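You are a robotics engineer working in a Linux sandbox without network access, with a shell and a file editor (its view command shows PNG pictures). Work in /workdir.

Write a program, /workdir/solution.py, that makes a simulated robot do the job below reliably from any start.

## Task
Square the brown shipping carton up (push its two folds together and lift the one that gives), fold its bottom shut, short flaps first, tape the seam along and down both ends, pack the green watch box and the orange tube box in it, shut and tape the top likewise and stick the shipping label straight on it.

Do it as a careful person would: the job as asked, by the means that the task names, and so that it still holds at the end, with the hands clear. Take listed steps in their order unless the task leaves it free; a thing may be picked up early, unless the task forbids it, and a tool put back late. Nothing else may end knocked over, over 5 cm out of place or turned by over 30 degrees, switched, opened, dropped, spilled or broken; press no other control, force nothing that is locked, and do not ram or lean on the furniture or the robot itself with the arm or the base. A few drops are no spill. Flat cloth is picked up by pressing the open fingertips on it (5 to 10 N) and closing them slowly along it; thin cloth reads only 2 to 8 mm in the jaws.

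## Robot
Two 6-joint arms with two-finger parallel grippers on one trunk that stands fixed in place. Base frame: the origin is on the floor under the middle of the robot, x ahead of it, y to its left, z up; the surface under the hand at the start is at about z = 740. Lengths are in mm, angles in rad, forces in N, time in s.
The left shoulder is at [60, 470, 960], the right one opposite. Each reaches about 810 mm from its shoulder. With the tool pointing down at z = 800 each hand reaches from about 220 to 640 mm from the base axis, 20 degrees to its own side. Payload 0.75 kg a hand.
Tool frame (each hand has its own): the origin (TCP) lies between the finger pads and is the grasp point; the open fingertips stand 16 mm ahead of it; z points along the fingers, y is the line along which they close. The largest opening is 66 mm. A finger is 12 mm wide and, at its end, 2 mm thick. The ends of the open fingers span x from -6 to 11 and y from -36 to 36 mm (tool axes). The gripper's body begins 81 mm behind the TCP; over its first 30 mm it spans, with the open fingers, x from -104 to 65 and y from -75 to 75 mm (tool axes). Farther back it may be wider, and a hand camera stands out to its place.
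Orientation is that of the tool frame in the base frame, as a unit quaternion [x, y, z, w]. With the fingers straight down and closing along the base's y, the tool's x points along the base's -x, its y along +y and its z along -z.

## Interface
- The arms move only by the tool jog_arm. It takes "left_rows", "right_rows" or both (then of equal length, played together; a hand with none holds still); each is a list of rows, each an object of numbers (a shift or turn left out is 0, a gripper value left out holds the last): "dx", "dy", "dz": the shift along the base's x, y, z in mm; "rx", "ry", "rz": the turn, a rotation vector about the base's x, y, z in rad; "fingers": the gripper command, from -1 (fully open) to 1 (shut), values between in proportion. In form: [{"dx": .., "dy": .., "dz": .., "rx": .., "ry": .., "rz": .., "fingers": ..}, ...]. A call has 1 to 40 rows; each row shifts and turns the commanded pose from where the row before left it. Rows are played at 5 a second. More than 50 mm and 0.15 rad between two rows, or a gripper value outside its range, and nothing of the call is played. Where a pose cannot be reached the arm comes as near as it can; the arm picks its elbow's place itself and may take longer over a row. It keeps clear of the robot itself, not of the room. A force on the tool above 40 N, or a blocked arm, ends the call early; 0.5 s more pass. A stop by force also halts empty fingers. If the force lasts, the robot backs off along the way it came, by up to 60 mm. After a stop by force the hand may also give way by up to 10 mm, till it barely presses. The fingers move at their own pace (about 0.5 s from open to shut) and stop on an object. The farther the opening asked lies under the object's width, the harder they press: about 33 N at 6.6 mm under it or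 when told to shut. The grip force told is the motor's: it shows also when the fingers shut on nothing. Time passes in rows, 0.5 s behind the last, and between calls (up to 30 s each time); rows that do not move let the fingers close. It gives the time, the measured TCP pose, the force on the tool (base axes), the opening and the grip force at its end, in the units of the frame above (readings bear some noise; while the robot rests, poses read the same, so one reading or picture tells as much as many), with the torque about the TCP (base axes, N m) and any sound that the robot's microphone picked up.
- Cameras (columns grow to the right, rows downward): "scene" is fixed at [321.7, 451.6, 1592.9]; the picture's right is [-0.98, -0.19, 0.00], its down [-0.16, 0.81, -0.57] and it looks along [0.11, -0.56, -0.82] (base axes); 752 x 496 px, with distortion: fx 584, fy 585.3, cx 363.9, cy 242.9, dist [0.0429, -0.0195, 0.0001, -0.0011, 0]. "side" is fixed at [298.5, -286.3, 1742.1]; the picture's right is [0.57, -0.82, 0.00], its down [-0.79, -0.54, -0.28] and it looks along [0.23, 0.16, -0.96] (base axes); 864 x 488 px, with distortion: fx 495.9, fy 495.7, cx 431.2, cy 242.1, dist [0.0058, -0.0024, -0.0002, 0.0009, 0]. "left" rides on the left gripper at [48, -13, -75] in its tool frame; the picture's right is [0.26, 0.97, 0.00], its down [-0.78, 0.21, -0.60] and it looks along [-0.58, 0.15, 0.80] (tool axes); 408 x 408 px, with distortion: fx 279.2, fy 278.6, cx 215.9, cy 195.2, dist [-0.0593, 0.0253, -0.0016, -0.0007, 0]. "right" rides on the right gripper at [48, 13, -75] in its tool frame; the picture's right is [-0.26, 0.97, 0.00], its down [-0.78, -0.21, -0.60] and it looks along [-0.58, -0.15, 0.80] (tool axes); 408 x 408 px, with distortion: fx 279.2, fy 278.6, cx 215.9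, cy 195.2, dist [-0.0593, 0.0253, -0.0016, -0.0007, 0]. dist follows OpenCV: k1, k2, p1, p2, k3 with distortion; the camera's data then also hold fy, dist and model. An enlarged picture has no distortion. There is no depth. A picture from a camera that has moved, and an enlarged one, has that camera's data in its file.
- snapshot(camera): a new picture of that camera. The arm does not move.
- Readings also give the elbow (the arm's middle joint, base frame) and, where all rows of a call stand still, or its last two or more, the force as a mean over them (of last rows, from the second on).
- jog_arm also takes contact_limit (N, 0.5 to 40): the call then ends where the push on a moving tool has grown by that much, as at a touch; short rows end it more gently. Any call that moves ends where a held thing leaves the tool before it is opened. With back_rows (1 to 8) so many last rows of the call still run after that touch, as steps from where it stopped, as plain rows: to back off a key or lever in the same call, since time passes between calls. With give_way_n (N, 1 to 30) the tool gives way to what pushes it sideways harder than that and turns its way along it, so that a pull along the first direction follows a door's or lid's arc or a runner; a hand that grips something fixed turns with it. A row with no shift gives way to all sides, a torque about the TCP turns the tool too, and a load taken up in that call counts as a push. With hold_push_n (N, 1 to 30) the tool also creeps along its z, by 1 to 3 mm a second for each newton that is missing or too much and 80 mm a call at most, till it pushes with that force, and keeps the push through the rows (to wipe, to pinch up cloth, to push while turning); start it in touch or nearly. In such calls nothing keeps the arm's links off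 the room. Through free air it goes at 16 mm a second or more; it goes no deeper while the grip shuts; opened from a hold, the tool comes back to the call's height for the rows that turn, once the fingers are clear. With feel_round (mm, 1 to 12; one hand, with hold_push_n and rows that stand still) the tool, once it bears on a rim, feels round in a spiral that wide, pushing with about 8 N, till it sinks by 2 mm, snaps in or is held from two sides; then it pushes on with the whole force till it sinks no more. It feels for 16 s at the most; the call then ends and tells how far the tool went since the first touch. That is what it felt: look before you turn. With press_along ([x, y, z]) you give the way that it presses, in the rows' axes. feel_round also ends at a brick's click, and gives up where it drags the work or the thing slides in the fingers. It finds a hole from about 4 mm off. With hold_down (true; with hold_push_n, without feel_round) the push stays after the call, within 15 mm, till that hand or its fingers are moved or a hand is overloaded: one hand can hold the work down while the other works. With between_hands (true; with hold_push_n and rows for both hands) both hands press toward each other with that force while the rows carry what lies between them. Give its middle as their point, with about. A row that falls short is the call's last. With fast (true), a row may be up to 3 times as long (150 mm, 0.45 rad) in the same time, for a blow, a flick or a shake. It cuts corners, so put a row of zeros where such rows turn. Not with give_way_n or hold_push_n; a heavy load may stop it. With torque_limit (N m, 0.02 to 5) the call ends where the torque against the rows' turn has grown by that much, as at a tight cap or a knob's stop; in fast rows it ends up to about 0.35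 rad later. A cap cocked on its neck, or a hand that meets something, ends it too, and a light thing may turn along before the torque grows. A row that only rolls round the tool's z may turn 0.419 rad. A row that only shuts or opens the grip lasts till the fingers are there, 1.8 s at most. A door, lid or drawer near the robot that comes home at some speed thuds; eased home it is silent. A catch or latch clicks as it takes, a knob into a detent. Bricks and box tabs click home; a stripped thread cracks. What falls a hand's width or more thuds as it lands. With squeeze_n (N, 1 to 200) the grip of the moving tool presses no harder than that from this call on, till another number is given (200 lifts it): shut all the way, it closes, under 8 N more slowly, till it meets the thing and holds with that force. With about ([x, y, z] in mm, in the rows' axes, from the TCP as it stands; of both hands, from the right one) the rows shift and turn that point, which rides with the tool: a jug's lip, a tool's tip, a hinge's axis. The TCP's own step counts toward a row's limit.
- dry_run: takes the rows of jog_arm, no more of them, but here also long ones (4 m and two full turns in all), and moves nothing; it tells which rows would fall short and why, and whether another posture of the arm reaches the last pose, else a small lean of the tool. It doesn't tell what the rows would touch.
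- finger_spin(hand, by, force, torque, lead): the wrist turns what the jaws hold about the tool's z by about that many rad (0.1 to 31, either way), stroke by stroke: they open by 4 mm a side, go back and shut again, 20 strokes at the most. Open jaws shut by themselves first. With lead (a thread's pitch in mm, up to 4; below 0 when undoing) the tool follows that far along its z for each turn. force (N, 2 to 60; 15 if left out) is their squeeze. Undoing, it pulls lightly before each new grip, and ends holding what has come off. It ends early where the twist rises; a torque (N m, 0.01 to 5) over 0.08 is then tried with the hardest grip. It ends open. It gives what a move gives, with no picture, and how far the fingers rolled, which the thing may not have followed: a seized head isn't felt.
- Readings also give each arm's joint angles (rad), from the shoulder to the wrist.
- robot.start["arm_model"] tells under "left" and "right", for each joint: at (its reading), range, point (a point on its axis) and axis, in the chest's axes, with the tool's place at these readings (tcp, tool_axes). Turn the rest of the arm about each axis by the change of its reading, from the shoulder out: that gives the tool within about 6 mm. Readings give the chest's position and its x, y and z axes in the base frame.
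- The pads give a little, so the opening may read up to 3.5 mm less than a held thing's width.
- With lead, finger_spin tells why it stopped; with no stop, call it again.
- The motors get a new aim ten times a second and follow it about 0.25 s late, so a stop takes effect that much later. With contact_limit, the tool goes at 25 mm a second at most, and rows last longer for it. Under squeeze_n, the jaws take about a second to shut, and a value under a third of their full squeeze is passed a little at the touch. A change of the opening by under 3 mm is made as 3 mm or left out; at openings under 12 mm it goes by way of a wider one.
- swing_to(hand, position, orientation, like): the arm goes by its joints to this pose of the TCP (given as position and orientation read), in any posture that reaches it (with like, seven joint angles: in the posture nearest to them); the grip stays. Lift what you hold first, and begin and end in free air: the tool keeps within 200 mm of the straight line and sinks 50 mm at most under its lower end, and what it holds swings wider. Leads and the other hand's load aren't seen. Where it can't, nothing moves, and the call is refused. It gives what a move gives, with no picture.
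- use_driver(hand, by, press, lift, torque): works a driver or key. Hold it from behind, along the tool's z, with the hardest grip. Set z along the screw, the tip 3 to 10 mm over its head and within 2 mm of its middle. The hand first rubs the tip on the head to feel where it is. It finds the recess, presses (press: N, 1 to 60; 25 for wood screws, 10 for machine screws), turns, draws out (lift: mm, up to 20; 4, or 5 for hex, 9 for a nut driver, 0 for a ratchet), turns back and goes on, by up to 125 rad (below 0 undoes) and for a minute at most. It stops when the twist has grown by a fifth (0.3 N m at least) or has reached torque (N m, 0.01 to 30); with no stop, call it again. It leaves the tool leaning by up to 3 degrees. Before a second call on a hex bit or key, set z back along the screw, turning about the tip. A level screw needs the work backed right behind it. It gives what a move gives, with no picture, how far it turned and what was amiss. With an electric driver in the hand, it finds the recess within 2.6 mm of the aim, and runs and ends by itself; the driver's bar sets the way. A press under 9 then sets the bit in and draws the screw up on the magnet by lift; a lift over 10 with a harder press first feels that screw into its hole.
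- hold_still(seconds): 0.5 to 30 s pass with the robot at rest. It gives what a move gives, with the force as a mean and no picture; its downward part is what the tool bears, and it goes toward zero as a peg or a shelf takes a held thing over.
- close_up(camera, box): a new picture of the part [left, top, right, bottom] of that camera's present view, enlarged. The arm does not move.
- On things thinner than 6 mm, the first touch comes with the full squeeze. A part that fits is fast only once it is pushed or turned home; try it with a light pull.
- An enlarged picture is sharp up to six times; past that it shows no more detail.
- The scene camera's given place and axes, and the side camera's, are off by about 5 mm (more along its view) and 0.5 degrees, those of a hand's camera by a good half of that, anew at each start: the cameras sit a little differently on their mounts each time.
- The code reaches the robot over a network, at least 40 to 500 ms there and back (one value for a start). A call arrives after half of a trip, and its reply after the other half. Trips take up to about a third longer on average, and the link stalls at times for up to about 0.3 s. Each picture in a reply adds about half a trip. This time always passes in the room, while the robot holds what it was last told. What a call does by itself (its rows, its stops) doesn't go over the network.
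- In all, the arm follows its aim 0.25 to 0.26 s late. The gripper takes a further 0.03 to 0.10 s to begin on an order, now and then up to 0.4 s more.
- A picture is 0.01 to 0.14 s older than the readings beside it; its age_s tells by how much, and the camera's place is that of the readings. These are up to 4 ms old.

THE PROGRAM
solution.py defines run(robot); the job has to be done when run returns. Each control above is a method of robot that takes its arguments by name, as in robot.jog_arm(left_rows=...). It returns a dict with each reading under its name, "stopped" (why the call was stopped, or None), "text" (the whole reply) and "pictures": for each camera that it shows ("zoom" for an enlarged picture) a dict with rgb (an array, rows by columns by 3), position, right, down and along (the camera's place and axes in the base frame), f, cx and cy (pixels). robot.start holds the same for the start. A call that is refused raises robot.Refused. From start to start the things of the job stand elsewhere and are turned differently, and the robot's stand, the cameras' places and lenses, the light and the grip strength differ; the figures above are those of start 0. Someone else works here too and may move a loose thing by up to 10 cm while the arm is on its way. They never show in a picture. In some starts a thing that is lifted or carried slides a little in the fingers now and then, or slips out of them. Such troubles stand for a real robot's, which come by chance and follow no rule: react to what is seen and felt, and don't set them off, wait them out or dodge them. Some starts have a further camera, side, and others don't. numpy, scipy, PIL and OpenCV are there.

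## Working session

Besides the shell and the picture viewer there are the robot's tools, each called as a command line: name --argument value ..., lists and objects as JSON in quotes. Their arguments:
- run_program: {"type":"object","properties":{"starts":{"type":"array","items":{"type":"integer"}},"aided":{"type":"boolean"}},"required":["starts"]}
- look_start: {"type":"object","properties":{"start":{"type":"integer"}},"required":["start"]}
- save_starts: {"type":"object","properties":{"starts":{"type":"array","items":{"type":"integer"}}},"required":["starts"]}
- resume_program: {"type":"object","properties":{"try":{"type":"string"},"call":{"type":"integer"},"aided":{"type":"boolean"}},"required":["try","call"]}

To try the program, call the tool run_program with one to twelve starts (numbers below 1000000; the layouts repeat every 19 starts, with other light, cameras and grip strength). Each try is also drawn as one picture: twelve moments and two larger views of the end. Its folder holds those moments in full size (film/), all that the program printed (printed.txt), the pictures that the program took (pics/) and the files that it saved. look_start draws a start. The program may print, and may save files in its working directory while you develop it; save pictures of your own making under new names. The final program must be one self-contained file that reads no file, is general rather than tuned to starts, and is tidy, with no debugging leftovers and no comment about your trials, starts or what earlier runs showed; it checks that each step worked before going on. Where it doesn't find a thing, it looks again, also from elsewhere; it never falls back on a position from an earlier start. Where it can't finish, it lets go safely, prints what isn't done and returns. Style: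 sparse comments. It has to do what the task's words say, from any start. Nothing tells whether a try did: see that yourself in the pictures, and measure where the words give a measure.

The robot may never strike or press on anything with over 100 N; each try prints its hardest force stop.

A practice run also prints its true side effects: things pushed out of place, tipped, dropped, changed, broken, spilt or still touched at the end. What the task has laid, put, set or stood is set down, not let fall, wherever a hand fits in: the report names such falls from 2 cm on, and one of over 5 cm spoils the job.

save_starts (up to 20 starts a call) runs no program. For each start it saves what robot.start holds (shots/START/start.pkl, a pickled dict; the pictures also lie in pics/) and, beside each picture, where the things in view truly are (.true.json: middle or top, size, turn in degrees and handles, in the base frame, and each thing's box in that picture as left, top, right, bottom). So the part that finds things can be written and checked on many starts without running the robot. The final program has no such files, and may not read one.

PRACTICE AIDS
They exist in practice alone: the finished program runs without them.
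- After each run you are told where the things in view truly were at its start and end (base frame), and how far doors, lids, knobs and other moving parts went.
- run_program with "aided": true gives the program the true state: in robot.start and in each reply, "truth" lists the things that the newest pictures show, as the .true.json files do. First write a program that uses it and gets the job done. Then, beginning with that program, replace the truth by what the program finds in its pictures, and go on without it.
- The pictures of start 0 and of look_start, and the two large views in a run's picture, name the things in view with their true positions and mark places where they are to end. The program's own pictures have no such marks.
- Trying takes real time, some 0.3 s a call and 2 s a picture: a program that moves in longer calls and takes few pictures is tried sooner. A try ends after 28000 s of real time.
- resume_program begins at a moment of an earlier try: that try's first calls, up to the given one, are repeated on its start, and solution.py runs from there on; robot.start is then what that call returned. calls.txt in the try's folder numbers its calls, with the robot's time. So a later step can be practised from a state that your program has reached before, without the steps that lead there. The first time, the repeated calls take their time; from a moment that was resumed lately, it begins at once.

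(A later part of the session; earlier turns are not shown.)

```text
truly, parts that move: brown shipping carton back bottom flap turns from 90 (shut) to 0 (open) degrees: 0 at the start, -77.5 to 90.6 on the way, 90 at the end; brown shipping carton front bottom flap turns from 90 (shut) to 0 (open) degrees: 0 at the start, -5.5 to 90.6 on the way, 90 at the end; brown shipping carton back wall turns from 90 (shut) to 0 (open) degrees: 178 at the start, 45 to 178 on the way, 90.2 at the end; brown shipping carton left bottom flap turns from 90 (shut) to 0 (open) degrees: 0 at the start, 0 to 167.2 on the way, 89.7 at the end; brown shipping carton left wall turns from 90 (shut) to 0 (open) degrees: 2 at the start, 2 to 135 on the way, 89.8 at the end; brown shipping carton back top flap turns from 90 (shut) to 0 (open) degrees: 0 at the start, -73.8 to 90.3 on the way, 90.3 at the end; brown shipping carton front top flap turns from 90 (shut) to 0 (open) degrees: 0 at the start, -68.8 to 90.3 on the way, 90.3 at the end; brown shipping carton left top flap turns from 90 (shut) to 0 (open) degrees: 0 at the start, 0 to 165.1 on the way, 90 at the end

start 55: the program ran to its end; ended at 1471 s after 964 calls; force stops 0; side effects: none; picture: runs/058_start55/film.png
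truly, at the start (base frame, mm): brown shipping carton middle [445.0, -144.0, 742.0], turned -72.0 degrees; green watch box middle [343.0, 135.0, 770.0], turned -46.0 degrees; brown shipping carton inside top [401.0, -158.0, 818.0], turned -72.0 degrees; orange tube box middle [496.0, 104.0, 768.0], turned -124.0 degrees; shipping label middle [601.0, 123.0, 815.0], turned -88.0 degrees; brown shipping carton back bottom flap middle [405.0, -315.0, 751.0], turned to 0.0 degrees (shut 90.0, open 0.0); brown shipping carton front bottom flap middle [359.0, -172.0, 742.0], turned to 0.0 degrees (shut 90.0, open 0.0); brown shipping carton left bottom flap middle [353.0, -142.0, 748.0], turned to 0.0 degrees (shut 90.0, open 0.0); brown shipping carton back wall middle [492.0, -286.0, 751.0], turned to 178.0 degrees (shut 90.0, open 0.0); brown shipping carton right bottom flap middle [419.0, -342.0, 744.0], turned to -0.0 degrees (shut 90.0, open 0.0); brown shipping carton left wall middle [436.0, -115.0, 748.0], turned to 2.0 degrees (shut 90.0, open 0.0); order board middle [420.0, 170.0, 744.0], turned -90.0 degrees; brown shipping carton right wall middle [502.0, -315.0, 744.0], turned to 2.0 degrees (shut 90.0, open 0.0); brown shipping carton left top flap middle [519.0, -88.0, 748.0], turned to 0.0 degrees (shut 90.0, open 0.0); brown shipping carton back top flap middle [579.0, -258.0, 751.0], turned to 0.0 degrees (shut 90.0, open 0.0); brown shipping carton front top flap middle [532.0, -115.0, 742.0], turned to 0.0 degrees (shut 90.0, open 0.0)
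truly, at the end (base frame, mm): brown shipping carton middle [394.0, -22.0, 795.0], turned 4.0 degrees; green watch box middle [394.0, -109.0, 767.0], turned -73.0 degrees; brown shipping carton inside top [400.0, -98.0, 748.0], turned 4.0 degrees; orange tube box middle [396.0, -110.0, 807.0], turned 91.0 degrees; shipping label middle [395.0, -65.0, 850.0], turned -87.0 degrees; brown shipping carton back top flap middle [401.0, -137.0, 848.0], turned to 90.3 degrees (shut 90.0, open 0.0); brown shipping carton left top flap middle [330.0, -103.0, 844.0], turned to 90.8 degrees (shut 90.0, open 0.0); brown shipping carton back wall middle [403.0, -175.0, 795.0], turned to 89.4 degrees (shut 90.0, open 0.0); brown shipping carton left wall middle [292.0, -106.0, 795.0], turned to 90.6 degrees (shut 90.0, open 0.0); red tape gun middle [494.0, -504.0, 769.0], turned 16.0 degrees; brown shipping carton front top flap middle [397.0, -60.0, 848.0], turned to 90.4 degrees (shut 90.0, open 0.0); brown shipping carton right top flap middle [467.0, -93.0, 844.0], turned to 90.9 degrees (shut 90.0, open 0.0); order board middle [420.0, 170.0, 744.0], turned -90.0 degrees; brown shipping carton back bottom flap middle [401.0, -137.0, 742.0], turned to 90.0 degrees (shut 90.0, open 0.0); brown shipping carton left bottom flap middle [330.0, -103.0, 745.0], turned to 89.7 degrees (shut 90.0, open 0.0)
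truly, parts that move: brown shipping carton back bottom flap turns from 90 (shut) to 0 (open) degrees: 0 at the start, -89.6 to 90.6 on the way, 90 at the end; brown shipping carton front bottom flap turns from 90 (shut) to 0 (open) degrees: 0 at the start, -4.9 to 90.5 on the way, 90 at the end; brown shipping carton left bottom flap turns from 90 (shut) to 0 (open) degrees: 0 at the start, 0 to 166.9 on the way, 89.7 at the end; brown shipping carton back wall turns from 90 (shut) to 0 (open) degrees: 178 at the start, 45 to 178 on the way, 89.4 at the end; brown shipping carton right bottom flap turns from 90 (shut) to 0 (open) degrees: -0 at the start, -0.1 to 167.3 on the way, 89.7 at the end; brown shipping carton left wall turns from 90 (shut) to 0 (open) degrees: 2 at the start, 2 to 135 on the way, 90.6 at the end; brown shipping carton right wall turns from 90 (shut) to 0 (open) degrees: 2 at the start, 2 to 135 on the way, 90.6 at the end; brown shipping carton left top flap turns from 90 (shut) to 0 (open) degrees: 0 at the start, 0 to 167 on the way, 90.8 at the end

start 56: the program ran to its end; ended at 1128 s after 710 calls; force stops 0; side effects: none; picture: runs/058_start56/film.png
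truly, at the start (base frame, mm): brown shipping carton middle [457.0, -143.0, 742.0], turned -82.0 degrees; green watch box middle [334.0, 257.0, 770.0], turned 177.0 degrees; brown shipping carton inside top [410.0, -150.0, 818.0], turned -82.0 degrees; orange tube box middle [292.0, 169.0, 768.0], turned 179.0 degrees; shipping label middle [570.0, 149.0, 815.0], turned -103.0 degrees; order board middle [370.0, 181.0, 744.0], turned -96.0 degrees; brown shipping carton left bottom flap middle [366.0, -126.0, 748.0], turned to 0.0 degrees (shut 90.0, open 0.0); brown shipping carton front bottom flap middle [367.0, -156.0, 742.0], turned to 0.0 degrees (shut 90.0, open 0.0); brown shipping carton left wall middle [453.0, -113.0, 748.0], turned to 2.0 degrees (shut 90.0, open 0.0); brown shipping carton back bottom flap middle [389.0, -305.0, 751.0], turned to 0.0 degrees (shut 90.0, open 0.0); brown shipping carton right bottom flap middle [397.0, -334.0, 744.0], turned to -0.0 degrees (shut 90.0, open 0.0); brown shipping carton back wall middle [479.0, -291.0, 751.0], turned to 178.0 degrees (shut 90.0, open 0.0); brown shipping carton left top flap middle [539.0, -100.0, 748.0], turned to 0.0 degrees (shut 90.0, open 0.0); label feeder middle [595.0, 143.0, 777.0], turned -103.0 degrees; brown shipping carton right wall middle [484.0, -321.0, 744.0], turned to 2.0 degrees (shut 90.0, open 0.0); brown shipping carton front top flap middle [547.0, -130.0, 742.0], turned to 0.0 degrees (shut 90.0, open 0.0)
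truly, at the end (base frame, mm): brown shipping carton middle [362.0, -22.0, 795.0], turned 2.0 degrees; green watch box middle [364.0, -123.0, 764.0], turned 92.0 degrees; brown shipping carton inside top [365.0, -99.0, 748.0], turned 2.0 degrees; orange tube box middle [361.0, -112.0, 804.0], turned 92.0 degrees; shipping label middle [362.0, -61.0, 850.0], turned -88.0 degrees; brown shipping carton back top flap middle [366.0, -138.0, 848.0], turned to 90.2 degrees (shut 90.0, open 0.0); brown shipping carton left top flap middle [296.0, -101.0, 844.0], turned to 89.9 degrees (shut 90.0, open 0.0); brown shipping carton back wall middle [367.0, -176.0, 795.0], turned to 90.3 degrees (shut 90.0, open 0.0); brown shipping carton front top flap middle [363.0, -60.0, 848.0], turned to 90.0 degrees (shut 90.0, open 0.0); brown shipping carton left wall middle [258.0, -102.0, 795.0], turned to 89.7 degrees (shut 90.0, open 0.0); brown shipping carton right top flap middle [434.0, -97.0, 844.0], turned to 89.9 degrees (shut 90.0, open 0.0); order board middle [370.0, 181.0, 744.0], turned -96.0 degrees; brown shipping carton left bottom flap middle [296.0, -101.0, 745.0], turned to 89.7 degrees (shut 90.0, open 0.0); brown shipping carton back bottom flap middle [366.0, -138.0, 742.0], turned to 90.0 degrees (shut 90.0, open 0.0); brown shipping carton right wall middle [472.0, -96.0, 795.0], turned to 89.7 degrees (shut 90.0, open 0.0)
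truly, parts that move: brown shipping carton left bottom flap turns from 90 (shut) to 0 (open) degrees: 0 at the start, 0 to 165.5 on the way, 89.7 at the end; brown shipping carton front bottom flap turns from 90 (shut) to 0 (open) degrees: 0 at the start, -5.6 to 90.3 on the way, 90 at the end; brown shipping carton left wall turns from 90 (shut) to 0 (open) degrees: 2 at the start, 2 to 135 on the way, 89.7 at the end; brown shipping carton back bottom flap turns from 90 (shut) to 0 (open) degrees: 0 at the start, -87.2 to 90.4 on the way, 90 at the end; brown shipping carton right bottom flap turns from 90 (shut) to 0 (open) degrees: -0 at the start, -0 to 166 on the way, 89.7 at the end; brown shipping carton back wall turns from 90 (shut) to 0 (open) degrees: 178 at the start, 45 to 178 on the way, 90.3 at the end; brown shipping carton left top flap turns from 90 (shut) to 0 (open) degrees: 0 at the start, 0 to 165.7 on the way, 89.9 at the end; brown shipping carton right wall turns from 90 (shut) to 0 (open) degrees: 2 at the start, 2 to 135 on the way, 89.7 at the end

start 38: the program ran to its end; ended at 1273 s after 793 calls; force stops 0; side effects: none; picture: runs/058_start38/film.png
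truly, at the start (base frame, mm): brown shipping carton middle [430.0, -148.0, 742.0], turned -90.0 degrees; green watch box middle [455.0, 100.0, 770.0], turned -77.0 degrees; brown shipping carton inside top [383.0, -148.0, 818.0], turned -90.0 degrees; orange tube box middle [483.0, 223.0, 768.0], turned 162.0 degrees; shipping label middle [604.0, 140.0, 815.0], turned -90.0 degrees; brown shipping carton left bottom flap middle [343.0, -118.0, 748.0], turned to 0.0 degrees (shut 90.0, open 0.0); brown shipping carton left wall middle [430.0, -118.0, 748.0], turned to 2.0 degrees (shut 90.0, open 0.0); brown shipping carton front bottom flap middle [339.0, -148.0, 742.0], turned to 0.0 degrees (shut 90.0, open 0.0); brown shipping carton back bottom flap middle [340.0, -298.0, 751.0], turned to 0.0 degrees (shut 90.0, open 0.0); brown shipping carton back wall middle [431.0, -298.0, 751.0], turned to 178.0 degrees (shut 90.0, open 0.0); order board middle [420.0, 170.0, 744.0], turned -90.0 degrees; brown shipping carton left top flap middle [517.0, -117.0, 748.0], turned to 0.0 degrees (shut 90.0, open 0.0); brown shipping carton front top flap middle [522.0, -147.0, 742.0], turned to 0.0 degrees (shut 90.0, open 0.0); brown shipping carton right bottom flap middle [344.0, -328.0, 744.0], turned to -0.0 degrees (shut 90.0, open 0.0); brown shipping carton right wall middle [431.0, -328.0, 744.0], turned to 2.0 degrees (shut 90.0, open 0.0); brown shipping carton back top flap middle [523.0, -297.0, 751.0], turned to 0.0 degrees (shut 90.0, open 0.0)
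truly, at the end (base frame, mm): brown shipping carton middle [406.0, -36.0, 795.0], turned 0.0 degrees; green watch box middle [400.0, -130.0, 768.0], turned -76.0 degrees; brown shipping carton inside top [406.0, -112.0, 748.0], turned 0.0 degrees; orange tube box middle [399.0, -125.0, 808.0], turned 89.0 degrees; shipping label middle [402.0, -76.0, 850.0], turned -91.0 degrees; brown shipping carton back top flap middle [406.0, -151.0, 848.0], turned to 90.2 degrees (shut 90.0, open 0.0); brown shipping carton back wall middle [406.0, -189.0, 795.0], turned to 89.8 degrees (shut 90.0, open 0.0); brown shipping carton left top flap middle [337.0, -113.0, 844.0], turned to 89.9 degrees (shut 90.0, open 0.0); brown shipping carton left wall middle [299.0, -112.0, 795.0], turned to 90.2 degrees (shut 90.0, open 0.0); brown shipping carton right top flap middle [475.0, -112.0, 844.0], turned to 89.9 degrees (shut 90.0, open 0.0); red tape gun middle [497.0, -509.0, 769.0], turned 15.0 degrees; brown shipping carton front top flap middle [406.0, -74.0, 848.0], turned to 90.1 degrees (shut 90.0, open 0.0); order board middle [420.0, 170.0, 744.0], turned -90.0 degrees; brown shipping carton back bottom flap middle [406.0, -151.0, 742.0], turned to 90.0 degrees (shut 90.0, open 0.0); brown shipping carton left bottom flap middle [337.0, -113.0, 745.0], turned to 89.7 degrees (shut 90.0, open 0.0); brown shipping carton right wall middle [513.0, -113.0, 795.0], turned to 90.2 degrees (shut 90.0, open 0.0)
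truly, parts that move: brown shipping carton left bottom flap turns from 90 (shut) to 0 (open) degrees: 0 at the start, 0 to 168.1 on the way, 89.7 at the end; brown shipping carton left wall turns from 90 (shut) to 0 (open) degrees: 2 at the start, 2 to 135 on the way, 90.2 at the end; brown shipping carton front bottom flap turns from 90 (shut) to 0 (open) degrees: 0 at the start, -5.1 to 90.3 on the way, 90 at the end; brown shipping carton back bottom flap turns from 90 (shut) to 0 (open) degrees: 0 at the start, -91.3 to 90.5 on the way, 90 at the end; brown shipping carton back wall turns from 90 (shut) to 0 (open) degrees: 178 at the start, 45 to 178 on the way, 89.8 at the end; brown shipping carton left top flap turns from 90 (shut) to 0 (open) degrees: 0 at the start, 0 to 165.6 on the way, 89.9 at the end; brown shipping carton front top flap turns from 90 (shut) to 0 (open) degrees: 0 at the start, -66.9 to 90.1 on the way, 90.1 at the end; brown shipping carton right bottom flap turns from 90 (shut) to 0 (open) degrees: -0 at the start, -0 to 165.2 on the way, 89.7 at the end

start 39: the program ran to its end; ended at 1435 s after 777 calls; force stops 0; side effects: none; picture: runs/058_start39/film.png
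truly, at the start (base frame, mm): brown shipping carton middle [387.0, -117.0, 742.0], turned -115.0 degrees; green watch box middle [409.0, 146.0, 770.0], turned 73.0 degrees; brown shipping carton inside top [344.0, -98.0, 818.0], turned -115.0 degrees; orange tube box middle [402.0, 275.0, 768.0], turned 111.0 degrees; shipping label middle [526.0, 94.0, 815.0], turned -68.0 degrees; brown shipping carton left bottom flap middle [320.0, -53.0, 748.0], turned to 0.0 degrees (shut 90.0, open 0.0); brown shipping carton front bottom flap middle [304.0, -79.0, 742.0], turned to 0.0 degrees (shut 90.0, open 0.0); order board middle [319.0, 205.0, 744.0], turned -93.0 degrees; brown shipping carton back bottom flap middle [241.0, -215.0, 751.0], turned to 0.0 degrees (shut 90.0, open 0.0); brown shipping carton left wall middle [400.0, -90.0, 748.0], turned to 2.0 degrees (shut 90.0, open 0.0); brown shipping carton right bottom flap middle [232.0, -244.0, 744.0], turned to -0.0 degrees (shut 90.0, open 0.0); brown shipping carton back wall middle [324.0, -253.0, 751.0], turned to 178.0 degrees (shut 90.0, open 0.0); brown shipping carton right wall middle [312.0, -281.0, 744.0], turned to 2.0 degrees (shut 90.0, open 0.0); brown shipping carton left top flap middle [479.0, -127.0, 748.0], turned to 0.0 degrees (shut 90.0, open 0.0); brown shipping carton front top flap middle [470.0, -156.0, 742.0], turned to 0.0 degrees (shut 90.0, open 0.0); label feeder middle [550.0, 104.0, 777.0], turned -68.0 degrees
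truly, at the end (base frame, mm): brown shipping carton middle [378.0, -24.0, 795.0], turned -1.0 degrees; green watch box middle [377.0, -117.0, 764.0], turned 87.0 degrees; brown shipping carton inside top [376.0, -101.0, 748.0], turned -1.0 degrees; orange tube box middle [378.0, -108.0, 804.0], turned 90.0 degrees; shipping label middle [375.0, -65.0, 850.0], turned -91.0 degrees; brown shipping carton back top flap middle [378.0, -140.0, 848.0], turned to 90.2 degrees (shut 90.0, open 0.0); brown shipping carton left top flap middle [309.0, -99.0, 844.0], turned to 89.9 degrees (shut 90.0, open 0.0); brown shipping carton back wall middle [377.0, -178.0, 795.0], turned to 91.1 degrees (shut 90.0, open 0.0); brown shipping carton front top flap middle [377.0, -62.0, 848.0], turned to 90.2 degrees (shut 90.0, open 0.0); order board middle [319.0, 205.0, 744.0], turned -93.0 degrees; brown shipping carton left wall middle [270.0, -99.0, 795.0], turned to 88.9 degrees (shut 90.0, open 0.0); brown shipping carton right top flap middle [446.0, -103.0, 844.0], turned to 89.9 degrees (shut 90.0, open 0.0); brown shipping carton back bottom flap middle [378.0, -140.0, 742.0], turned to 90.0 degrees (shut 90.0, open 0.0); brown shipping carton left bottom flap middle [309.0, -99.0, 745.0], turned to 89.7 degrees (shut 90.0, open 0.0); red tape gun middle [385.0, -518.0, 769.0], turned 8.0 degrees; brown shipping carton right wall middle [484.0, -103.0, 795.0], turned to 88.9 degrees (shut 90.0, open 0.0)
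truly, parts that move: brown shipping carton left bottom flap turns from 90 (shut) to 0 (open) degrees: 0 at the start, 0 to 167.4 on the way, 89.7 at the end; brown shipping carton front bottom flap turns from 90 (shut) to 0 (open) degrees: 0 at the start, -4.4 to 90.5 on the way, 90 at the end; brown shipping carton back bottom flap turns from 90 (shut) to 0 (open) degrees: 0 at the start, -88.6 to 90.5 on the way, 90 at the end; brown shipping carton left wall turns from 90 (shut) to 0 (open) degrees: 2 at the start, 2 to 135 on the way, 88.9 at the end; brown shipping carton right bottom flap turns from 90 (shut) to 0 (open) degrees: -0 at the start, -0 to 166.6 on the way, 89.7 at the end; brown shipping carton back wall turns from 90 (shut) to 0 (open) degrees: 178 at the start, 45 to 178 on the way, 91.1 at the end; brown shipping carton right wall turns from 90 (shut) to 0 (open) degrees: 2 at the start, 2 to 135 on the way, 88.9 at the end; brown shipping carton left top flap turns from 90 (shut) to 0 (open) degrees: 0 at the start, 0 to 165.3 on the way, 89.9 at the end

start 41: the program ran to its end; ended at 1411 s after 899 calls; force stops 0; side effects: none; picture: runs/058_start41/film.png
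truly, at the start (base frame, mm): brown shipping carton middle [448.0, -181.0, 742.0], turned -62.0 degrees; green watch box middle [355.0, 156.0, 770.0], turned 29.0 degrees; brown shipping carton inside top [406.0, -203.0, 818.0], turned -62.0 degrees; orange tube box middle [484.0, 79.0, 768.0], turned -121.0 degrees; shipping label middle [621.0, 72.0, 815.0], turned -90.0 degrees; brown shipping carton left bottom flap middle [357.0, -195.0, 748.0], turned to 0.0 degrees (shut 90.0, open 0.0); brown shipping carton front bottom flap middle [367.0, -223.0, 742.0], turned to 0.0 degrees (shut 90.0, open 0.0); brown shipping carton left wall middle [434.0, -154.0, 748.0], turned to 2.0 degrees (shut 90.0, open 0.0); brown shipping carton back bottom flap middle [437.0, -356.0, 751.0], turned to 0.0 degrees (shut 90.0, open 0.0); brown shipping carton left top flap middle [511.0, -113.0, 748.0], turned to 0.0 degrees (shut 90.0, open 0.0); brown shipping carton back wall middle [518.0, -313.0, 751.0], turned to 178.0 degrees (shut 90.0, open 0.0); brown shipping carton right bottom flap middle [455.0, -381.0, 744.0], turned to -0.0 degrees (shut 90.0, open 0.0); brown shipping carton front top flap middle [529.0, -138.0, 742.0], turned to 0.0 degrees (shut 90.0, open 0.0); brown shipping carton right wall middle [532.0, -340.0, 744.0], turned to 2.0 degrees (shut 90.0, open 0.0); order board middle [425.0, 120.0, 744.0], turned -106.0 degrees; brown shipping carton back top flap middle [599.0, -271.0, 751.0], turned to 0.0 degrees (shut 90.0, open 0.0)
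truly, at the end (base frame, mm): brown shipping carton middle [400.0, -25.0, 795.0], turned 0.0 degrees; green watch box middle [396.0, -118.0, 768.0], turned 105.0 degrees; brown shipping carton inside top [400.0, -102.0, 748.0], turned 0.0 degrees; orange tube box middle [397.0, -108.0, 808.0], turned 89.0 degrees; shipping label middle [399.0, -64.0, 850.0], turned -90.0 degrees; brown shipping carton back top flap middle [400.0, -141.0, 848.0], turned to 90.2 degrees (shut 90.0, open 0.0); brown shipping carton left top flap middle [331.0, -103.0, 844.0], turned to 89.9 degrees (shut 90.0, open 0.0); brown shipping carton back wall middle [400.0, -179.0, 795.0], turned to 89.8 degrees (shut 90.0, open 0.0); brown shipping carton left wall middle [293.0, -103.0, 795.0], turned to 90.2 degrees (shut 90.0, open 0.0); brown shipping carton front top flap middle [400.0, -63.0, 848.0], turned to 90.1 degrees (shut 90.0, open 0.0); brown shipping carton right top flap middle [468.0, -102.0, 844.0], turned to 89.9 degrees (shut 90.0, open 0.0); brown shipping carton left bottom flap middle [331.0, -103.0, 745.0], turned to 89.7 degrees (shut 90.0, open 0.0); brown shipping carton back bottom flap middle [400.0, -141.0, 742.0], turned to 90.0 degrees (shut 90.0, open 0.0); order board middle [425.0, 120.0, 744.0], turned -106.0 degrees
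truly, parts that move: brown shipping carton left bottom flap turns from 90 (shut) to 0 (open) degrees: 0 at the start, 0 to 165.8 on the way, 89.7 at the end; brown shipping carton front bottom flap turns from 90 (shut) to 0 (open) degrees: 0 at the start, -4.6 to 90.3 on the way, 90 at the end; brown shipping carton left wall turns from 90 (shut) to 0 (open) degrees: 2 at the start, 2 to 135 on the way, 90.2 at the end; brown shipping carton back bottom flap turns from 90 (shut) to 0 (open) degrees: 0 at the start, -71.4 to 90.3 on the way, 90 at the end; brown shipping carton left top flap turns from 90 (shut) to 0 (open) degrees: 0 at the start, 0 to 163.1 on the way, 89.9 at the end; brown shipping carton back wall turns from 90 (shut) to 0 (open) degrees: 178 at the start, 45 to 178 on the way, 89.8 at the end; brown shipping carton right bottom flap turns from 90 (shut) to 0 (open) degrees: -0 at the start, -0 to 163.7 on the way, 89.7 at the end; brown shipping carton front top flap turns from 90 (shut) to 0 (open) degrees: 0 at the start, -70.3 to 90.1 on the way, 90.1 at the end

start 43: the program ran to its end; ended at 1635 s after 874 calls; force stops 0; side effects: none; picture: runs/058_start43/film.png
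truly, at the start (base frame, mm): brown shipping carton middle [378.0, -127.0, 742.0], turned -83.0 degrees; green watch box middle [333.0, 130.0, 768.0], turned -163.0 degrees; brown shipping carton inside top [331.0, -133.0, 818.0], turned -83.0 degrees; orange tube box middle [468.0, 262.0, 768.0], turned -81.0 degrees; shipping label middle [575.0, 116.0, 815.0], turned -83.0 degrees; brown shipping carton left wall middle [374.0, -97.0, 748.0], turned to 2.0 degrees (shut 90.0, open 0.0); brown shipping carton left bottom flap middle [287.0, -108.0, 748.0], turned to 0.0 degrees (shut 90.0, open 0.0); order board middle [396.0, 208.0, 744.0], turned -105.0 degrees; brown shipping carton front bottom flap middle [287.0, -138.0, 742.0], turned to 0.0 degrees (shut 90.0, open 0.0); brown shipping carton left top flap middle [461.0, -87.0, 748.0], turned to 0.0 degrees (shut 90.0, open 0.0); brown shipping carton front top flap middle [468.0, -117.0, 742.0], turned to 0.0 degrees (shut 90.0, open 0.0); brown shipping carton back wall middle [395.0, -276.0, 751.0], turned to 178.0 degrees (shut 90.0, open 0.0); brown shipping carton back bottom flap middle [304.0, -287.0, 751.0], turned to 0.0 degrees (shut 90.0, open 0.0); brown shipping carton back top flap middle [486.0, -266.0, 751.0], turned to 0.0 degrees (shut 90.0, open 0.0); label feeder middle [601.0, 119.0, 777.0], turned -83.0 degrees
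truly, at the end (base frame, mm): brown shipping carton middle [364.0, -23.0, 795.0], turned 1.0 degrees; green watch box middle [365.0, -117.0, 764.0], turned -90.0 degrees; brown shipping carton inside top [365.0, -100.0, 748.0], turned 1.0 degrees; orange tube box middle [367.0, -112.0, 804.0], turned 91.0 degrees; shipping label middle [364.0, -60.0, 850.0], turned -89.0 degrees; brown shipping carton back top flap middle [368.0, -138.0, 848.0], turned to 90.2 degrees (shut 90.0, open 0.0); brown shipping carton back wall middle [369.0, -176.0, 795.0], turned to 91.1 degrees (shut 90.0, open 0.0); red tape gun middle [431.0, -493.0, 769.0], turned 19.0 degrees; brown shipping carton left top flap middle [298.0, -100.0, 844.0], turned to 90.0 degrees (shut 90.0, open 0.0); order board middle [396.0, 207.0, 744.0], turned -105.0 degrees; brown shipping carton right top flap middle [435.0, -100.0, 844.0], turned to 90.3 degrees (shut 90.0, open 0.0); brown shipping carton front top flap middle [365.0, -61.0, 848.0], turned to 90.3 degrees (shut 90.0, open 0.0); brown shipping carton left wall middle [260.0, -101.0, 795.0], turned to 88.9 degrees (shut 90.0, open 0.0); brown shipping carton back bottom flap middle [368.0, -138.0, 742.0], turned to 90.0 degrees (shut 90.0, open 0.0); brown shipping carton left bottom flap middle [298.0, -100.0, 745.0], turned to 89.7 degrees (shut 90.0, open 0.0); brown shipping carton right wall middle [473.0, -99.0, 795.0], turned to 88.9 degrees (shut 90.0, open 0.0)
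truly, parts that move: brown shipping carton left wall turns from 90 (shut) to 0 (open) degrees: 2 at the start, 2 to 135 on the way, 88.9 at the end; brown shipping carton left bottom flap turns from 90 (shut) to 0 (open) degrees: 0 at the start, 0 to 165.6 on the way, 89.7 at the end; brown shipping carton front bottom flap turns from 90 (shut) to 0 (open) degrees: 0 at the start, -4.5 to 90.4 on the way, 90 at the end; brown shipping carton left top flap turns from 90 (shut) to 0 (open) degrees: 0 at the start, 0 to 165.4 on the way, 90 at the end; brown shipping carton front top flap turns from 90 (shut) to 0 (open) degrees: 0 at the start, -67.4 to 90.4 on the way, 90.3 at the end; brown shipping carton back wall turns from 90 (shut) to 0 (open) degrees: 178 at the start, 45 to 178 on the way, 91.1 at the end; brown shipping carton back bottom flap turns from 90 (shut) to 0 (open) degrees: 0 at the start, -87.7 to 90.5 on the way, 90 at the end; brown shipping carton back top flap turns from 90 (shut) to 0 (open) degrees: 0 at the start, -73.9 to 90.4 on the way, 90.2 at the end

start 45: the program ran to its end; ended at 1276 s after 694 calls; force stops 0; side effects: none; picture: runs/058_start45/film.png
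truly, at the start (base frame, mm): brown shipping carton middle [421.0, -81.0, 742.0], turned -68.0 degrees; green watch box middle [308.0, 314.0, 770.0], turned 12.0 degrees; brown shipping carton inside top [377.0, -99.0, 818.0], turned -68.0 degrees; orange tube box middle [452.0, 242.0, 768.0], turned 82.0 degrees; shipping label middle [563.0, 163.0, 815.0], turned -91.0 degrees; order board middle [357.0, 230.0, 744.0], turned -97.0 degrees; brown shipping carton left bottom flap middle [328.0, -86.0, 748.0], turned to 0.0 degrees (shut 90.0, open 0.0); label feeder middle [589.0, 163.0, 777.0], turned -91.0 degrees; brown shipping carton front bottom flap middle [336.0, -115.0, 742.0], turned to 0.0 degrees (shut 90.0, open 0.0); brown shipping carton left wall middle [409.0, -53.0, 748.0], turned to 2.0 degrees (shut 90.0, open 0.0); brown shipping carton left top flap middle [491.0, -21.0, 748.0], turned to 0.0 degrees (shut 90.0, open 0.0); brown shipping carton back bottom flap middle [391.0, -254.0, 751.0], turned to 0.0 degrees (shut 90.0, open 0.0); brown shipping carton front top flap middle [505.0, -47.0, 742.0], turned to 0.0 degrees (shut 90.0, open 0.0); green shorts middle [664.0, 414.0, 773.0], its own corners (two of the hem, then the upper outer ends) [[654.0, 368.0, 741.0], [784.0, 377.0, 741.0], [783.0, 482.0, 746.0], [634.0, 507.0, 742.0]], the middle of its top edge [740.0, 434.0, 741.0], 18% lying open; brown shipping carton back wall middle [476.0, -221.0, 751.0], turned to 178.0 degrees (shut 90.0, open 0.0); brown shipping carton right bottom flap middle [406.0, -281.0, 744.0], turned to -0.0 degrees (shut 90.0, open 0.0)
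truly, at the end (base frame, mm): brown shipping carton middle [372.0, -20.0, 795.0], turned -2.0 degrees; green watch box middle [370.0, -111.0, 765.0], turned 88.0 degrees; brown shipping carton inside top [370.0, -96.0, 748.0], turned -2.0 degrees; orange tube box middle [371.0, -103.0, 804.0], turned 90.0 degrees; shipping label middle [372.0, -60.0, 850.0], turned -92.0 degrees; brown shipping carton back top flap middle [373.0, -135.0, 848.0], turned to 90.3 degrees (shut 90.0, open 0.0); brown shipping carton left top flap middle [303.0, -93.0, 844.0], turned to 90.0 degrees (shut 90.0, open 0.0); brown shipping carton back wall middle [371.0, -173.0, 795.0], turned to 91.6 degrees (shut 90.0, open 0.0); order board middle [357.0, 230.0, 744.0], turned -97.0 degrees; brown shipping carton front top flap middle [371.0, -58.0, 848.0], turned to 90.4 degrees (shut 90.0, open 0.0); brown shipping carton left wall middle [265.0, -93.0, 795.0], turned to 88.4 degrees (shut 90.0, open 0.0); brown shipping carton right top flap middle [441.0, -100.0, 842.0], turned to 92.7 degrees (shut 90.0, open 0.0); red tape gun middle [434.0, -445.0, 769.0], turned 22.0 degrees; brown shipping carton back bottom flap middle [373.0, -135.0, 742.0], turned to 90.0 degrees (shut 90.0, open 0.0); brown shipping carton left bottom flap middle [303.0, -93.0, 745.0], turned to 89.7 degrees (shut 90.0, open 0.0); brown shipping carton right wall middle [479.0, -100.0, 795.0], turned to 88.4 degrees (shut 90.0, open 0.0)
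truly, parts that move: brown shipping carton left bottom flap turns from 90 (shut) to 0 (open) degrees: 0 at the start, 0 to 165.2 on the way, 89.7 at the end; brown shipping carton front bottom flap turns from 90 (shut) to 0 (open) degrees: 0 at the start, -4.3 to 90.3 on the way, 90 at the end; brown shipping carton left wall turns from 90 (shut) to 0 (open) degrees: 2 at the start, 2 to 135 on the way, 88.4 at the end; brown shipping carton left top flap turns from 90 (shut) to 0 (open) degrees: 0 at the start, 0 to 164.1 on the way, 90 at the end; brown shipping carton back bottom flap turns from 90 (shut) to 0 (open) degrees: 0 at the start, -89.1 to 90.4 on the way, 90 at the end; brown shipping carton front top flap turns from 90 (shut) to 0 (open) degrees: 0 at the start, -67.9 to 90.4 on the way, 90.4 at the end; brown shipping carton back wall turns from 90 (shut) to 0 (open) degrees: 178 at the start, 45 to 178 on the way, 91.6 at the end; brown shipping carton right bottom flap turns from 90 (shut) to 0 (open) degrees: -0 at the start, -0 to 167.9 on the way, 89.7 at the end

start 46: the program ran to its end; ended at 894 s after 534 calls; force stops 0; side effects: post watch is still touched; picture: runs/058_start46/film.png
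truly, at the start (base frame, mm): brown shipping carton middle [408.0, -348.0, 742.0], turned 68.0 degrees; green watch box middle [324.0, 153.0, 770.0], turned -9.0 degrees; brown shipping carton inside top [452.0, -366.0, 818.0], turned 68.0 degrees; orange tube box middle [456.0, 17.0, 768.0], turned -176.0 degrees; shipping label middle [566.0, 10.0, 815.0], turned -83.0 degrees; brown shipping carton left top flap middle [316.0, -344.0, 748.0], turned to 0.0 degrees (shut 90.0, open 0.0); brown shipping carton front top flap middle [323.0, -315.0, 742.0], turned to 0.0 degrees (shut 90.0, open 0.0); brown shipping carton left wall middle [397.0, -376.0, 748.0], turned to 2.0 degrees (shut 90.0, open 0.0); brown shipping carton left bottom flap middle [478.0, -408.0, 748.0], turned to 0.0 degrees (shut 90.0, open 0.0); brown shipping carton back top flap middle [378.0, -175.0, 751.0], turned to 0.0 degrees (shut 90.0, open 0.0); brown shipping carton front bottom flap middle [493.0, -382.0, 742.0], turned to 0.0 degrees (shut 90.0, open 0.0); brown shipping carton back wall middle [463.0, -209.0, 751.0], turned to 178.0 degrees (shut 90.0, open 0.0); order board middle [377.0, 75.0, 744.0], turned -92.0 degrees; brown shipping carton back bottom flap middle [548.0, -242.0, 751.0], turned to 0.0 degrees (shut 90.0, open 0.0); red tape gun middle [460.0, -629.0, 769.0], turned 3.0 degrees; label feeder middle [591.0, 13.0, 777.0], turned -83.0 degrees
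truly, at the end (base frame, mm): brown shipping carton middle [317.0, -29.0, 795.0], turned -1.0 degrees; green watch box middle [347.0, 260.0, 961.0], turned -8.0 degrees; brown shipping carton inside top [316.0, -106.0, 748.0], turned -1.0 degrees; orange tube box middle [456.0, 17.0, 768.0], turned -176.0 degrees; shipping label middle [566.0, 10.0, 815.0], turned -83.0 degrees; brown shipping carton back top flap middle [320.0, -205.0, 879.0], turned to -36.1 degrees (shut 90.0, open 0.0); brown shipping carton front top flap middle [317.0, -8.0, 880.0], turned to -32.3 degrees (shut 90.0, open 0.0); order board middle [377.0, 75.0, 744.0], turned -92.0 degrees; brown shipping carton back wall middle [320.0, -183.0, 795.0], turned to 91.8 degrees (shut 90.0, open 0.0); brown shipping carton right top flap middle [425.0, -107.0, 882.0], turned to 0.0 degrees (shut 90.0, open 0.0); brown shipping carton left top flap middle [212.0, -105.0, 882.0], turned to 0.1 degrees (shut 90.0, open 0.0); brown shipping carton back bottom flap middle [320.0, -144.0, 742.0], turned to 90.2 degrees (shut 90.0, open 0.0); brown shipping carton right wall middle [425.0, -107.0, 795.0], turned to 88.2 degrees (shut 90.0, open 0.0); brown shipping carton left wall middle [212.0, -105.0, 795.0], turned to 88.2 degrees (shut 90.0, open 0.0); green shorts middle [665.0, 264.0, 773.0], its own corners (two of the hem, then the upper outer ends) [[654.0, 218.0, 741.0], [785.0, 228.0, 741.0], [784.0, 332.0, 746.0], [634.0, 357.0, 742.0]], the middle of its top edge [741.0, 284.0, 741.0], 18% lying open; red tape gun middle [462.0, -626.0, 769.0], turned 3.0 degrees
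truly, parts that move: brown shipping carton left top flap turns from 90 (shut) to 0 (open) degrees: 0 at the start, 0 to 0.1 on the way, 0.1 at the end; brown shipping carton front top flap turns from 90 (shut) to 0 (open) degrees: 0 at the start, -67.9 to 5.2 on the way, -32.3 at the end; brown shipping carton left wall turns from 90 (shut) to 0 (open) degrees: 2 at the start, 2 to 135 on the way, 88.2 at the end; brown shipping carton left bottom flap turns from 90 (shut) to 0 (open) degrees: 0 at the start, 0 to 166.9 on the way, 89.9 at the end; brown shipping carton back top flap turns from 90 (shut) to 0 (open) degrees: 0 at the start, -75.3 to 5.8 on the way, -36.1 at the end; brown shipping carton front bottom flap turns from 90 (shut) to 0 (open) degrees: 0 at the start, -6.2 to 90.3 on the way, 90.2 at the end; brown shipping carton back wall turns from 90 (shut) to 0 (open) degrees: 178 at the start, 45 to 178 on the way, 91.8 at the end; brown shipping carton back bottom flap turns from 90 (shut) to 0 (open) degrees: 0 at the start, -76.3 to 90.4 on the way, 90.2 at the end

start 48: the program ran to its end; ended at 739 s after 465 calls; force stops 2, the hardest at 46 N; side effects: none; picture: runs/058_start48/film.png
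truly, at the start (base frame, mm): brown shipping carton middle [384.0, -96.0, 742.0], turned -85.0 degrees; green watch box middle [329.0, 306.0, 770.0], turned -102.0 degrees; brown shipping carton inside top [338.0, -100.0, 818.0], turned -85.0 degrees; orange tube box middle [430.0, 216.0, 768.0], turned -2.0 degrees; shipping label middle [558.0, 194.0, 815.0], turned -77.0 degrees; brown shipping carton left bottom flap middle [295.0, -74.0, 748.0], turned to 0.0 degrees (shut 90.0, open 0.0); brown shipping carton front bottom flap middle [293.0, -104.0, 742.0], turned to 0.0 degrees (shut 90.0, open 0.0); brown shipping carton left wall middle [382.0, -66.0, 748.0], turned to 2.0 degrees (shut 90.0, open 0.0); order board middle [374.0, 269.0, 744.0], turned -81.0 degrees; brown shipping carton back bottom flap middle [306.0, -254.0, 751.0], turned to 0.0 degrees (shut 90.0, open 0.0); brown shipping carton left top flap middle [469.0, -59.0, 748.0], turned to 0.0 degrees (shut 90.0, open 0.0); brown shipping carton back wall middle [397.0, -246.0, 751.0], turned to 178.0 degrees (shut 90.0, open 0.0); brown shipping carton front top flap middle [475.0, -89.0, 742.0], turned to 0.0 degrees (shut 90.0, open 0.0); brown shipping carton right bottom flap middle [313.0, -283.0, 744.0], turned to -0.0 degrees (shut 90.0, open 0.0); brown shipping carton right wall middle [400.0, -276.0, 744.0], turned to 2.0 degrees (shut 90.0, open 0.0); label feeder middle [583.0, 200.0, 777.0], turned -77.0 degrees
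truly, at the end (base frame, mm): green watch box middle [329.0, 306.0, 770.0], turned -102.0 degrees; brown shipping carton inside top [331.0, 372.0, 931.0], turned 172.0 degrees; orange tube box middle [430.0, 216.0, 768.0], turned -2.0 degrees; shipping label middle [558.0, 194.0, 815.0], turned -77.0 degrees; brown shipping carton back bottom flap middle [320.0, 335.0, 979.0], turned to 42.8 degrees (shut 90.0, open 0.0); brown shipping carton front bottom flap middle [339.0, 424.0, 945.0], turned to 52.8 degrees (shut 90.0, open 0.0); brown shipping carton left bottom flap middle [396.0, 365.0, 933.0], turned to 90.0 degrees (shut 90.0, open 0.0); brown shipping carton back wall middle [313.0, 286.0, 910.0], turned to 92.6 degrees (shut 90.0, open 0.0); brown shipping carton right wall middle [220.0, 373.0, 886.0], turned to 87.4 degrees (shut 90.0, open 0.0); brown shipping carton left wall middle [432.0, 343.0, 886.0], turned to 87.4 degrees (shut 90.0, open 0.0); brown shipping carton back top flap middle [309.0, 258.0, 823.0], turned to -0.3 degrees (shut 90.0, open 0.0); brown shipping carton right top flap middle [217.0, 346.0, 803.0], turned to 0.3 degrees (shut 90.0, open 0.0); brown shipping carton front top flap middle [335.0, 401.0, 776.0], turned to 1.2 degrees (shut 90.0, open 0.0); brown shipping carton left top flap middle [428.0, 316.0, 803.0], turned to 0.4 degrees (shut 90.0, open 0.0); order board middle [374.0, 269.0, 744.0], turned -81.0 degrees
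truly, parts that move: brown shipping carton left bottom flap turns from 90 (shut) to 0 (open) degrees: 0 at the start, 0 to 167.2 on the way, 90 at the end; brown shipping carton front bottom flap turns from 90 (shut) to 0 (open) degrees: 0 at the start, -4.5 to 90.4 on the way, 52.8 at the end; brown shipping carton left wall turns from 90 (shut) to 0 (open) degrees: 2 at the start, 2 to 135 on the way, 87.4 at the end; brown shipping carton back bottom flap turns from 90 (shut) to 0 (open) degrees: 0 at the start, -86.9 to 90.4 on the way, 42.8 at the end; brown shipping carton left top flap turns from 90 (shut) to 0 (open) degrees: 0 at the start, -0.5 to 0.4 on the way, 0.4 at the end; brown shipping carton back wall turns from 90 (shut) to 0 (open) degrees: 178 at the start, 45 to 178 on the way, 92.6 at the end; brown shipping carton front top flap turns from 90 (shut) to 0 (open) degrees: 0 at the start, -3 to 3.5 on the way, 1.2 at the end; brown shipping carton right bottom flap turns from 90 (shut) to 0 (open) degrees: -0 at the start, -0.1 to 167.4 on the way, 89.9 at the end
```

```bash
cd /workdir; dev/lg "" "^== end|TROUBLE|GAVE|VISION|TAPE|askew|force on" | cut -c1-120
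```

```text
#### 058_start38
  TAPE (np.True_,)
TROUBLE the left hand was held up (stopped in row 6 (left hand): the held thing left the tool; the commanded pose is now
  TAPE (np.True_,)
  planned ('askew', -0.5426632176965893)
== end t=1272 calls 793 cpu 95
#### 058_start39
  TAPE (np.True_,)
TROUBLE the orange box is not in the hand
  TAPE (np.True_,)
  planned ('askew', -0.27133160884829466)
== end t=1434 calls 777 cpu 87
#### 058_start41
TROUBLE the right hand has no room
  TAPE (np.True_,)
  TAPE (np.True_,)
  planned ('askew', 0.0)
== end t=1411 calls 899 cpu 99
#### 058_start43
  TAPE (False,)
  TAPE (np.True_,)
  TAPE (False,)
  TAPE (np.True_,)
  planned ('askew', 0.0)
== end t=1635 calls 874 cpu 86
#### 058_start45
  TAPE (np.True_,)
  TAPE (np.True_,)
  planned ('askew', -0.6654816390465405)
== end t=1276 calls 694 cpu 72
#### 058_start46
  TAPE (np.True_,)
TROUBLE the green box does not go in
TROUBLE the green box does not go in
TROUBLE the green box does not go in
TROUBLE the green box does not go in
GAVE UP the green box does not go in
#### 058_start48
  NOTE stopped in row 3 (right hand): the force on the tool passed its limit at 46 N (the readings are from after the st
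  TAPE (False,)
  NOTE stopped in row 2 (right hand): the force on the tool passed its limit at 46 N (the readings are from after the st
TROUBLE the carton is not to be seen standing
GAVE UP the carton is not to be seen standing
#### 058_start50
  TAPE (np.True_,)
TROUBLE the green box does not go in
TROUBLE the green box does not go in
TROUBLE the green box does not go in
TROUBLE the green box does not go in
GAVE UP the green box does not go in
#### 058_start51
  TAPE (False,)
TROUBLE something slipped out of the right hand
  TAPE (np.True_,)
  TAPE (np.True_,)
  planned ('askew', 0.0)
== end t=1551 calls 974 cpu 112
#### 058_start52
  VISION FAIL
  TAPE (np.True_,)
TROUBLE the orange box is not in the hand
  TAPE (False,)
  TAPE (np.True_,)
  TAPE (False,)
TROUBLE the tape does not run all along the seam
  TAPE (np.True_,)
  TAPE (False,)
  TAPE (np.True_,)
TROUBLE the tape does not run all along the seam
  TAPE (False,)
TROUBLE the carton has been moved
  TAPE (np.True_,)
TROUBLE the carton has been moved
GAVE UP the carton has been moved
#### 058_start55
  TAPE (False,)
  TAPE (np.True_,)
  TAPE (False,)
  TAPE (np.True_,)
  planned ('askew', -0.813994826544884)
== end t=1471 calls 964 cpu 103
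#### 058_start56
  VISION FAIL
  TAPE (np.True_,)
  TAPE (np.True_,)
  planned ('askew', 0.3941500301982458)
== end t=1128 calls 710 cpu 82
```

```bash
cd /workdir && ls && ls src dev && wc -l src/*.py && cat dev/lg && ls -d runs/058* 2>/dev/null || ls
```

```text
__pycache__
dev
pics
runs
shots
solution.py
src
start0
v
dev:
base.py
cal1.py
cal2.py
cal3.py
corner.py
dry1.py
ed.py
exp.py
exp_025.py
exp_052.py
exp_lib.py
exp_main.py
final.py
jl
k1.py
lag1.py
lag2.py
lag3.py
lag4.py
lag5.py
lag6.py
lg
mk.sh
mont.py
near.py
off.py
off2.py
scan1.py
scan2.py
scan3.py
scan4.py
scan5.py
sim.py
simall
top.py
vis1.py
vis2.py
xjob.py
xlib.py

src:
00_geometry.py
10_motion.py
20_body.py
25_things.py
28_sight.py
30_flat.py
50_hands.py
55_survey.py
60_square.py
65_shut.py
70_tape.py
75_pack.py
80_label.py
85_job.py
90_run.py
   120 src/00_geometry.py
   321 src/10_motion.py
   136 src/20_body.py
    75 src/25_things.py
   268 src/28_sight.py
   153 src/30_flat.py
   106 src/50_hands.py
   189 src/55_survey.py
   312 src/60_square.py
   142 src/65_shut.py
   148 src/70_tape.py
   232 src/75_pack.py
   100 src/80_label.py
    58 src/85_job.py
    13 src/90_run.py
  2373 total
#!/bin/bash
# lg [run prefix] [grep pattern]
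r=${1:-$(ls /workdir/runs | tail -1 | cut -c1-3)}
for d in $(ls -dv /workdir/runs/${r}*); do echo "#### $(basename $d)"; grep -E "${2:-.}" $d/log.txt; grep -A12 Traceback $d/printed.txt | tail -8; done
runs/058_start38
runs/058_start39
runs/058_start41
runs/058_start43
runs/058_start45
runs/058_start46
runs/058_start48
runs/058_start50
runs/058_start51
runs/058_start52
runs/058_start55
runs/058_start56
```

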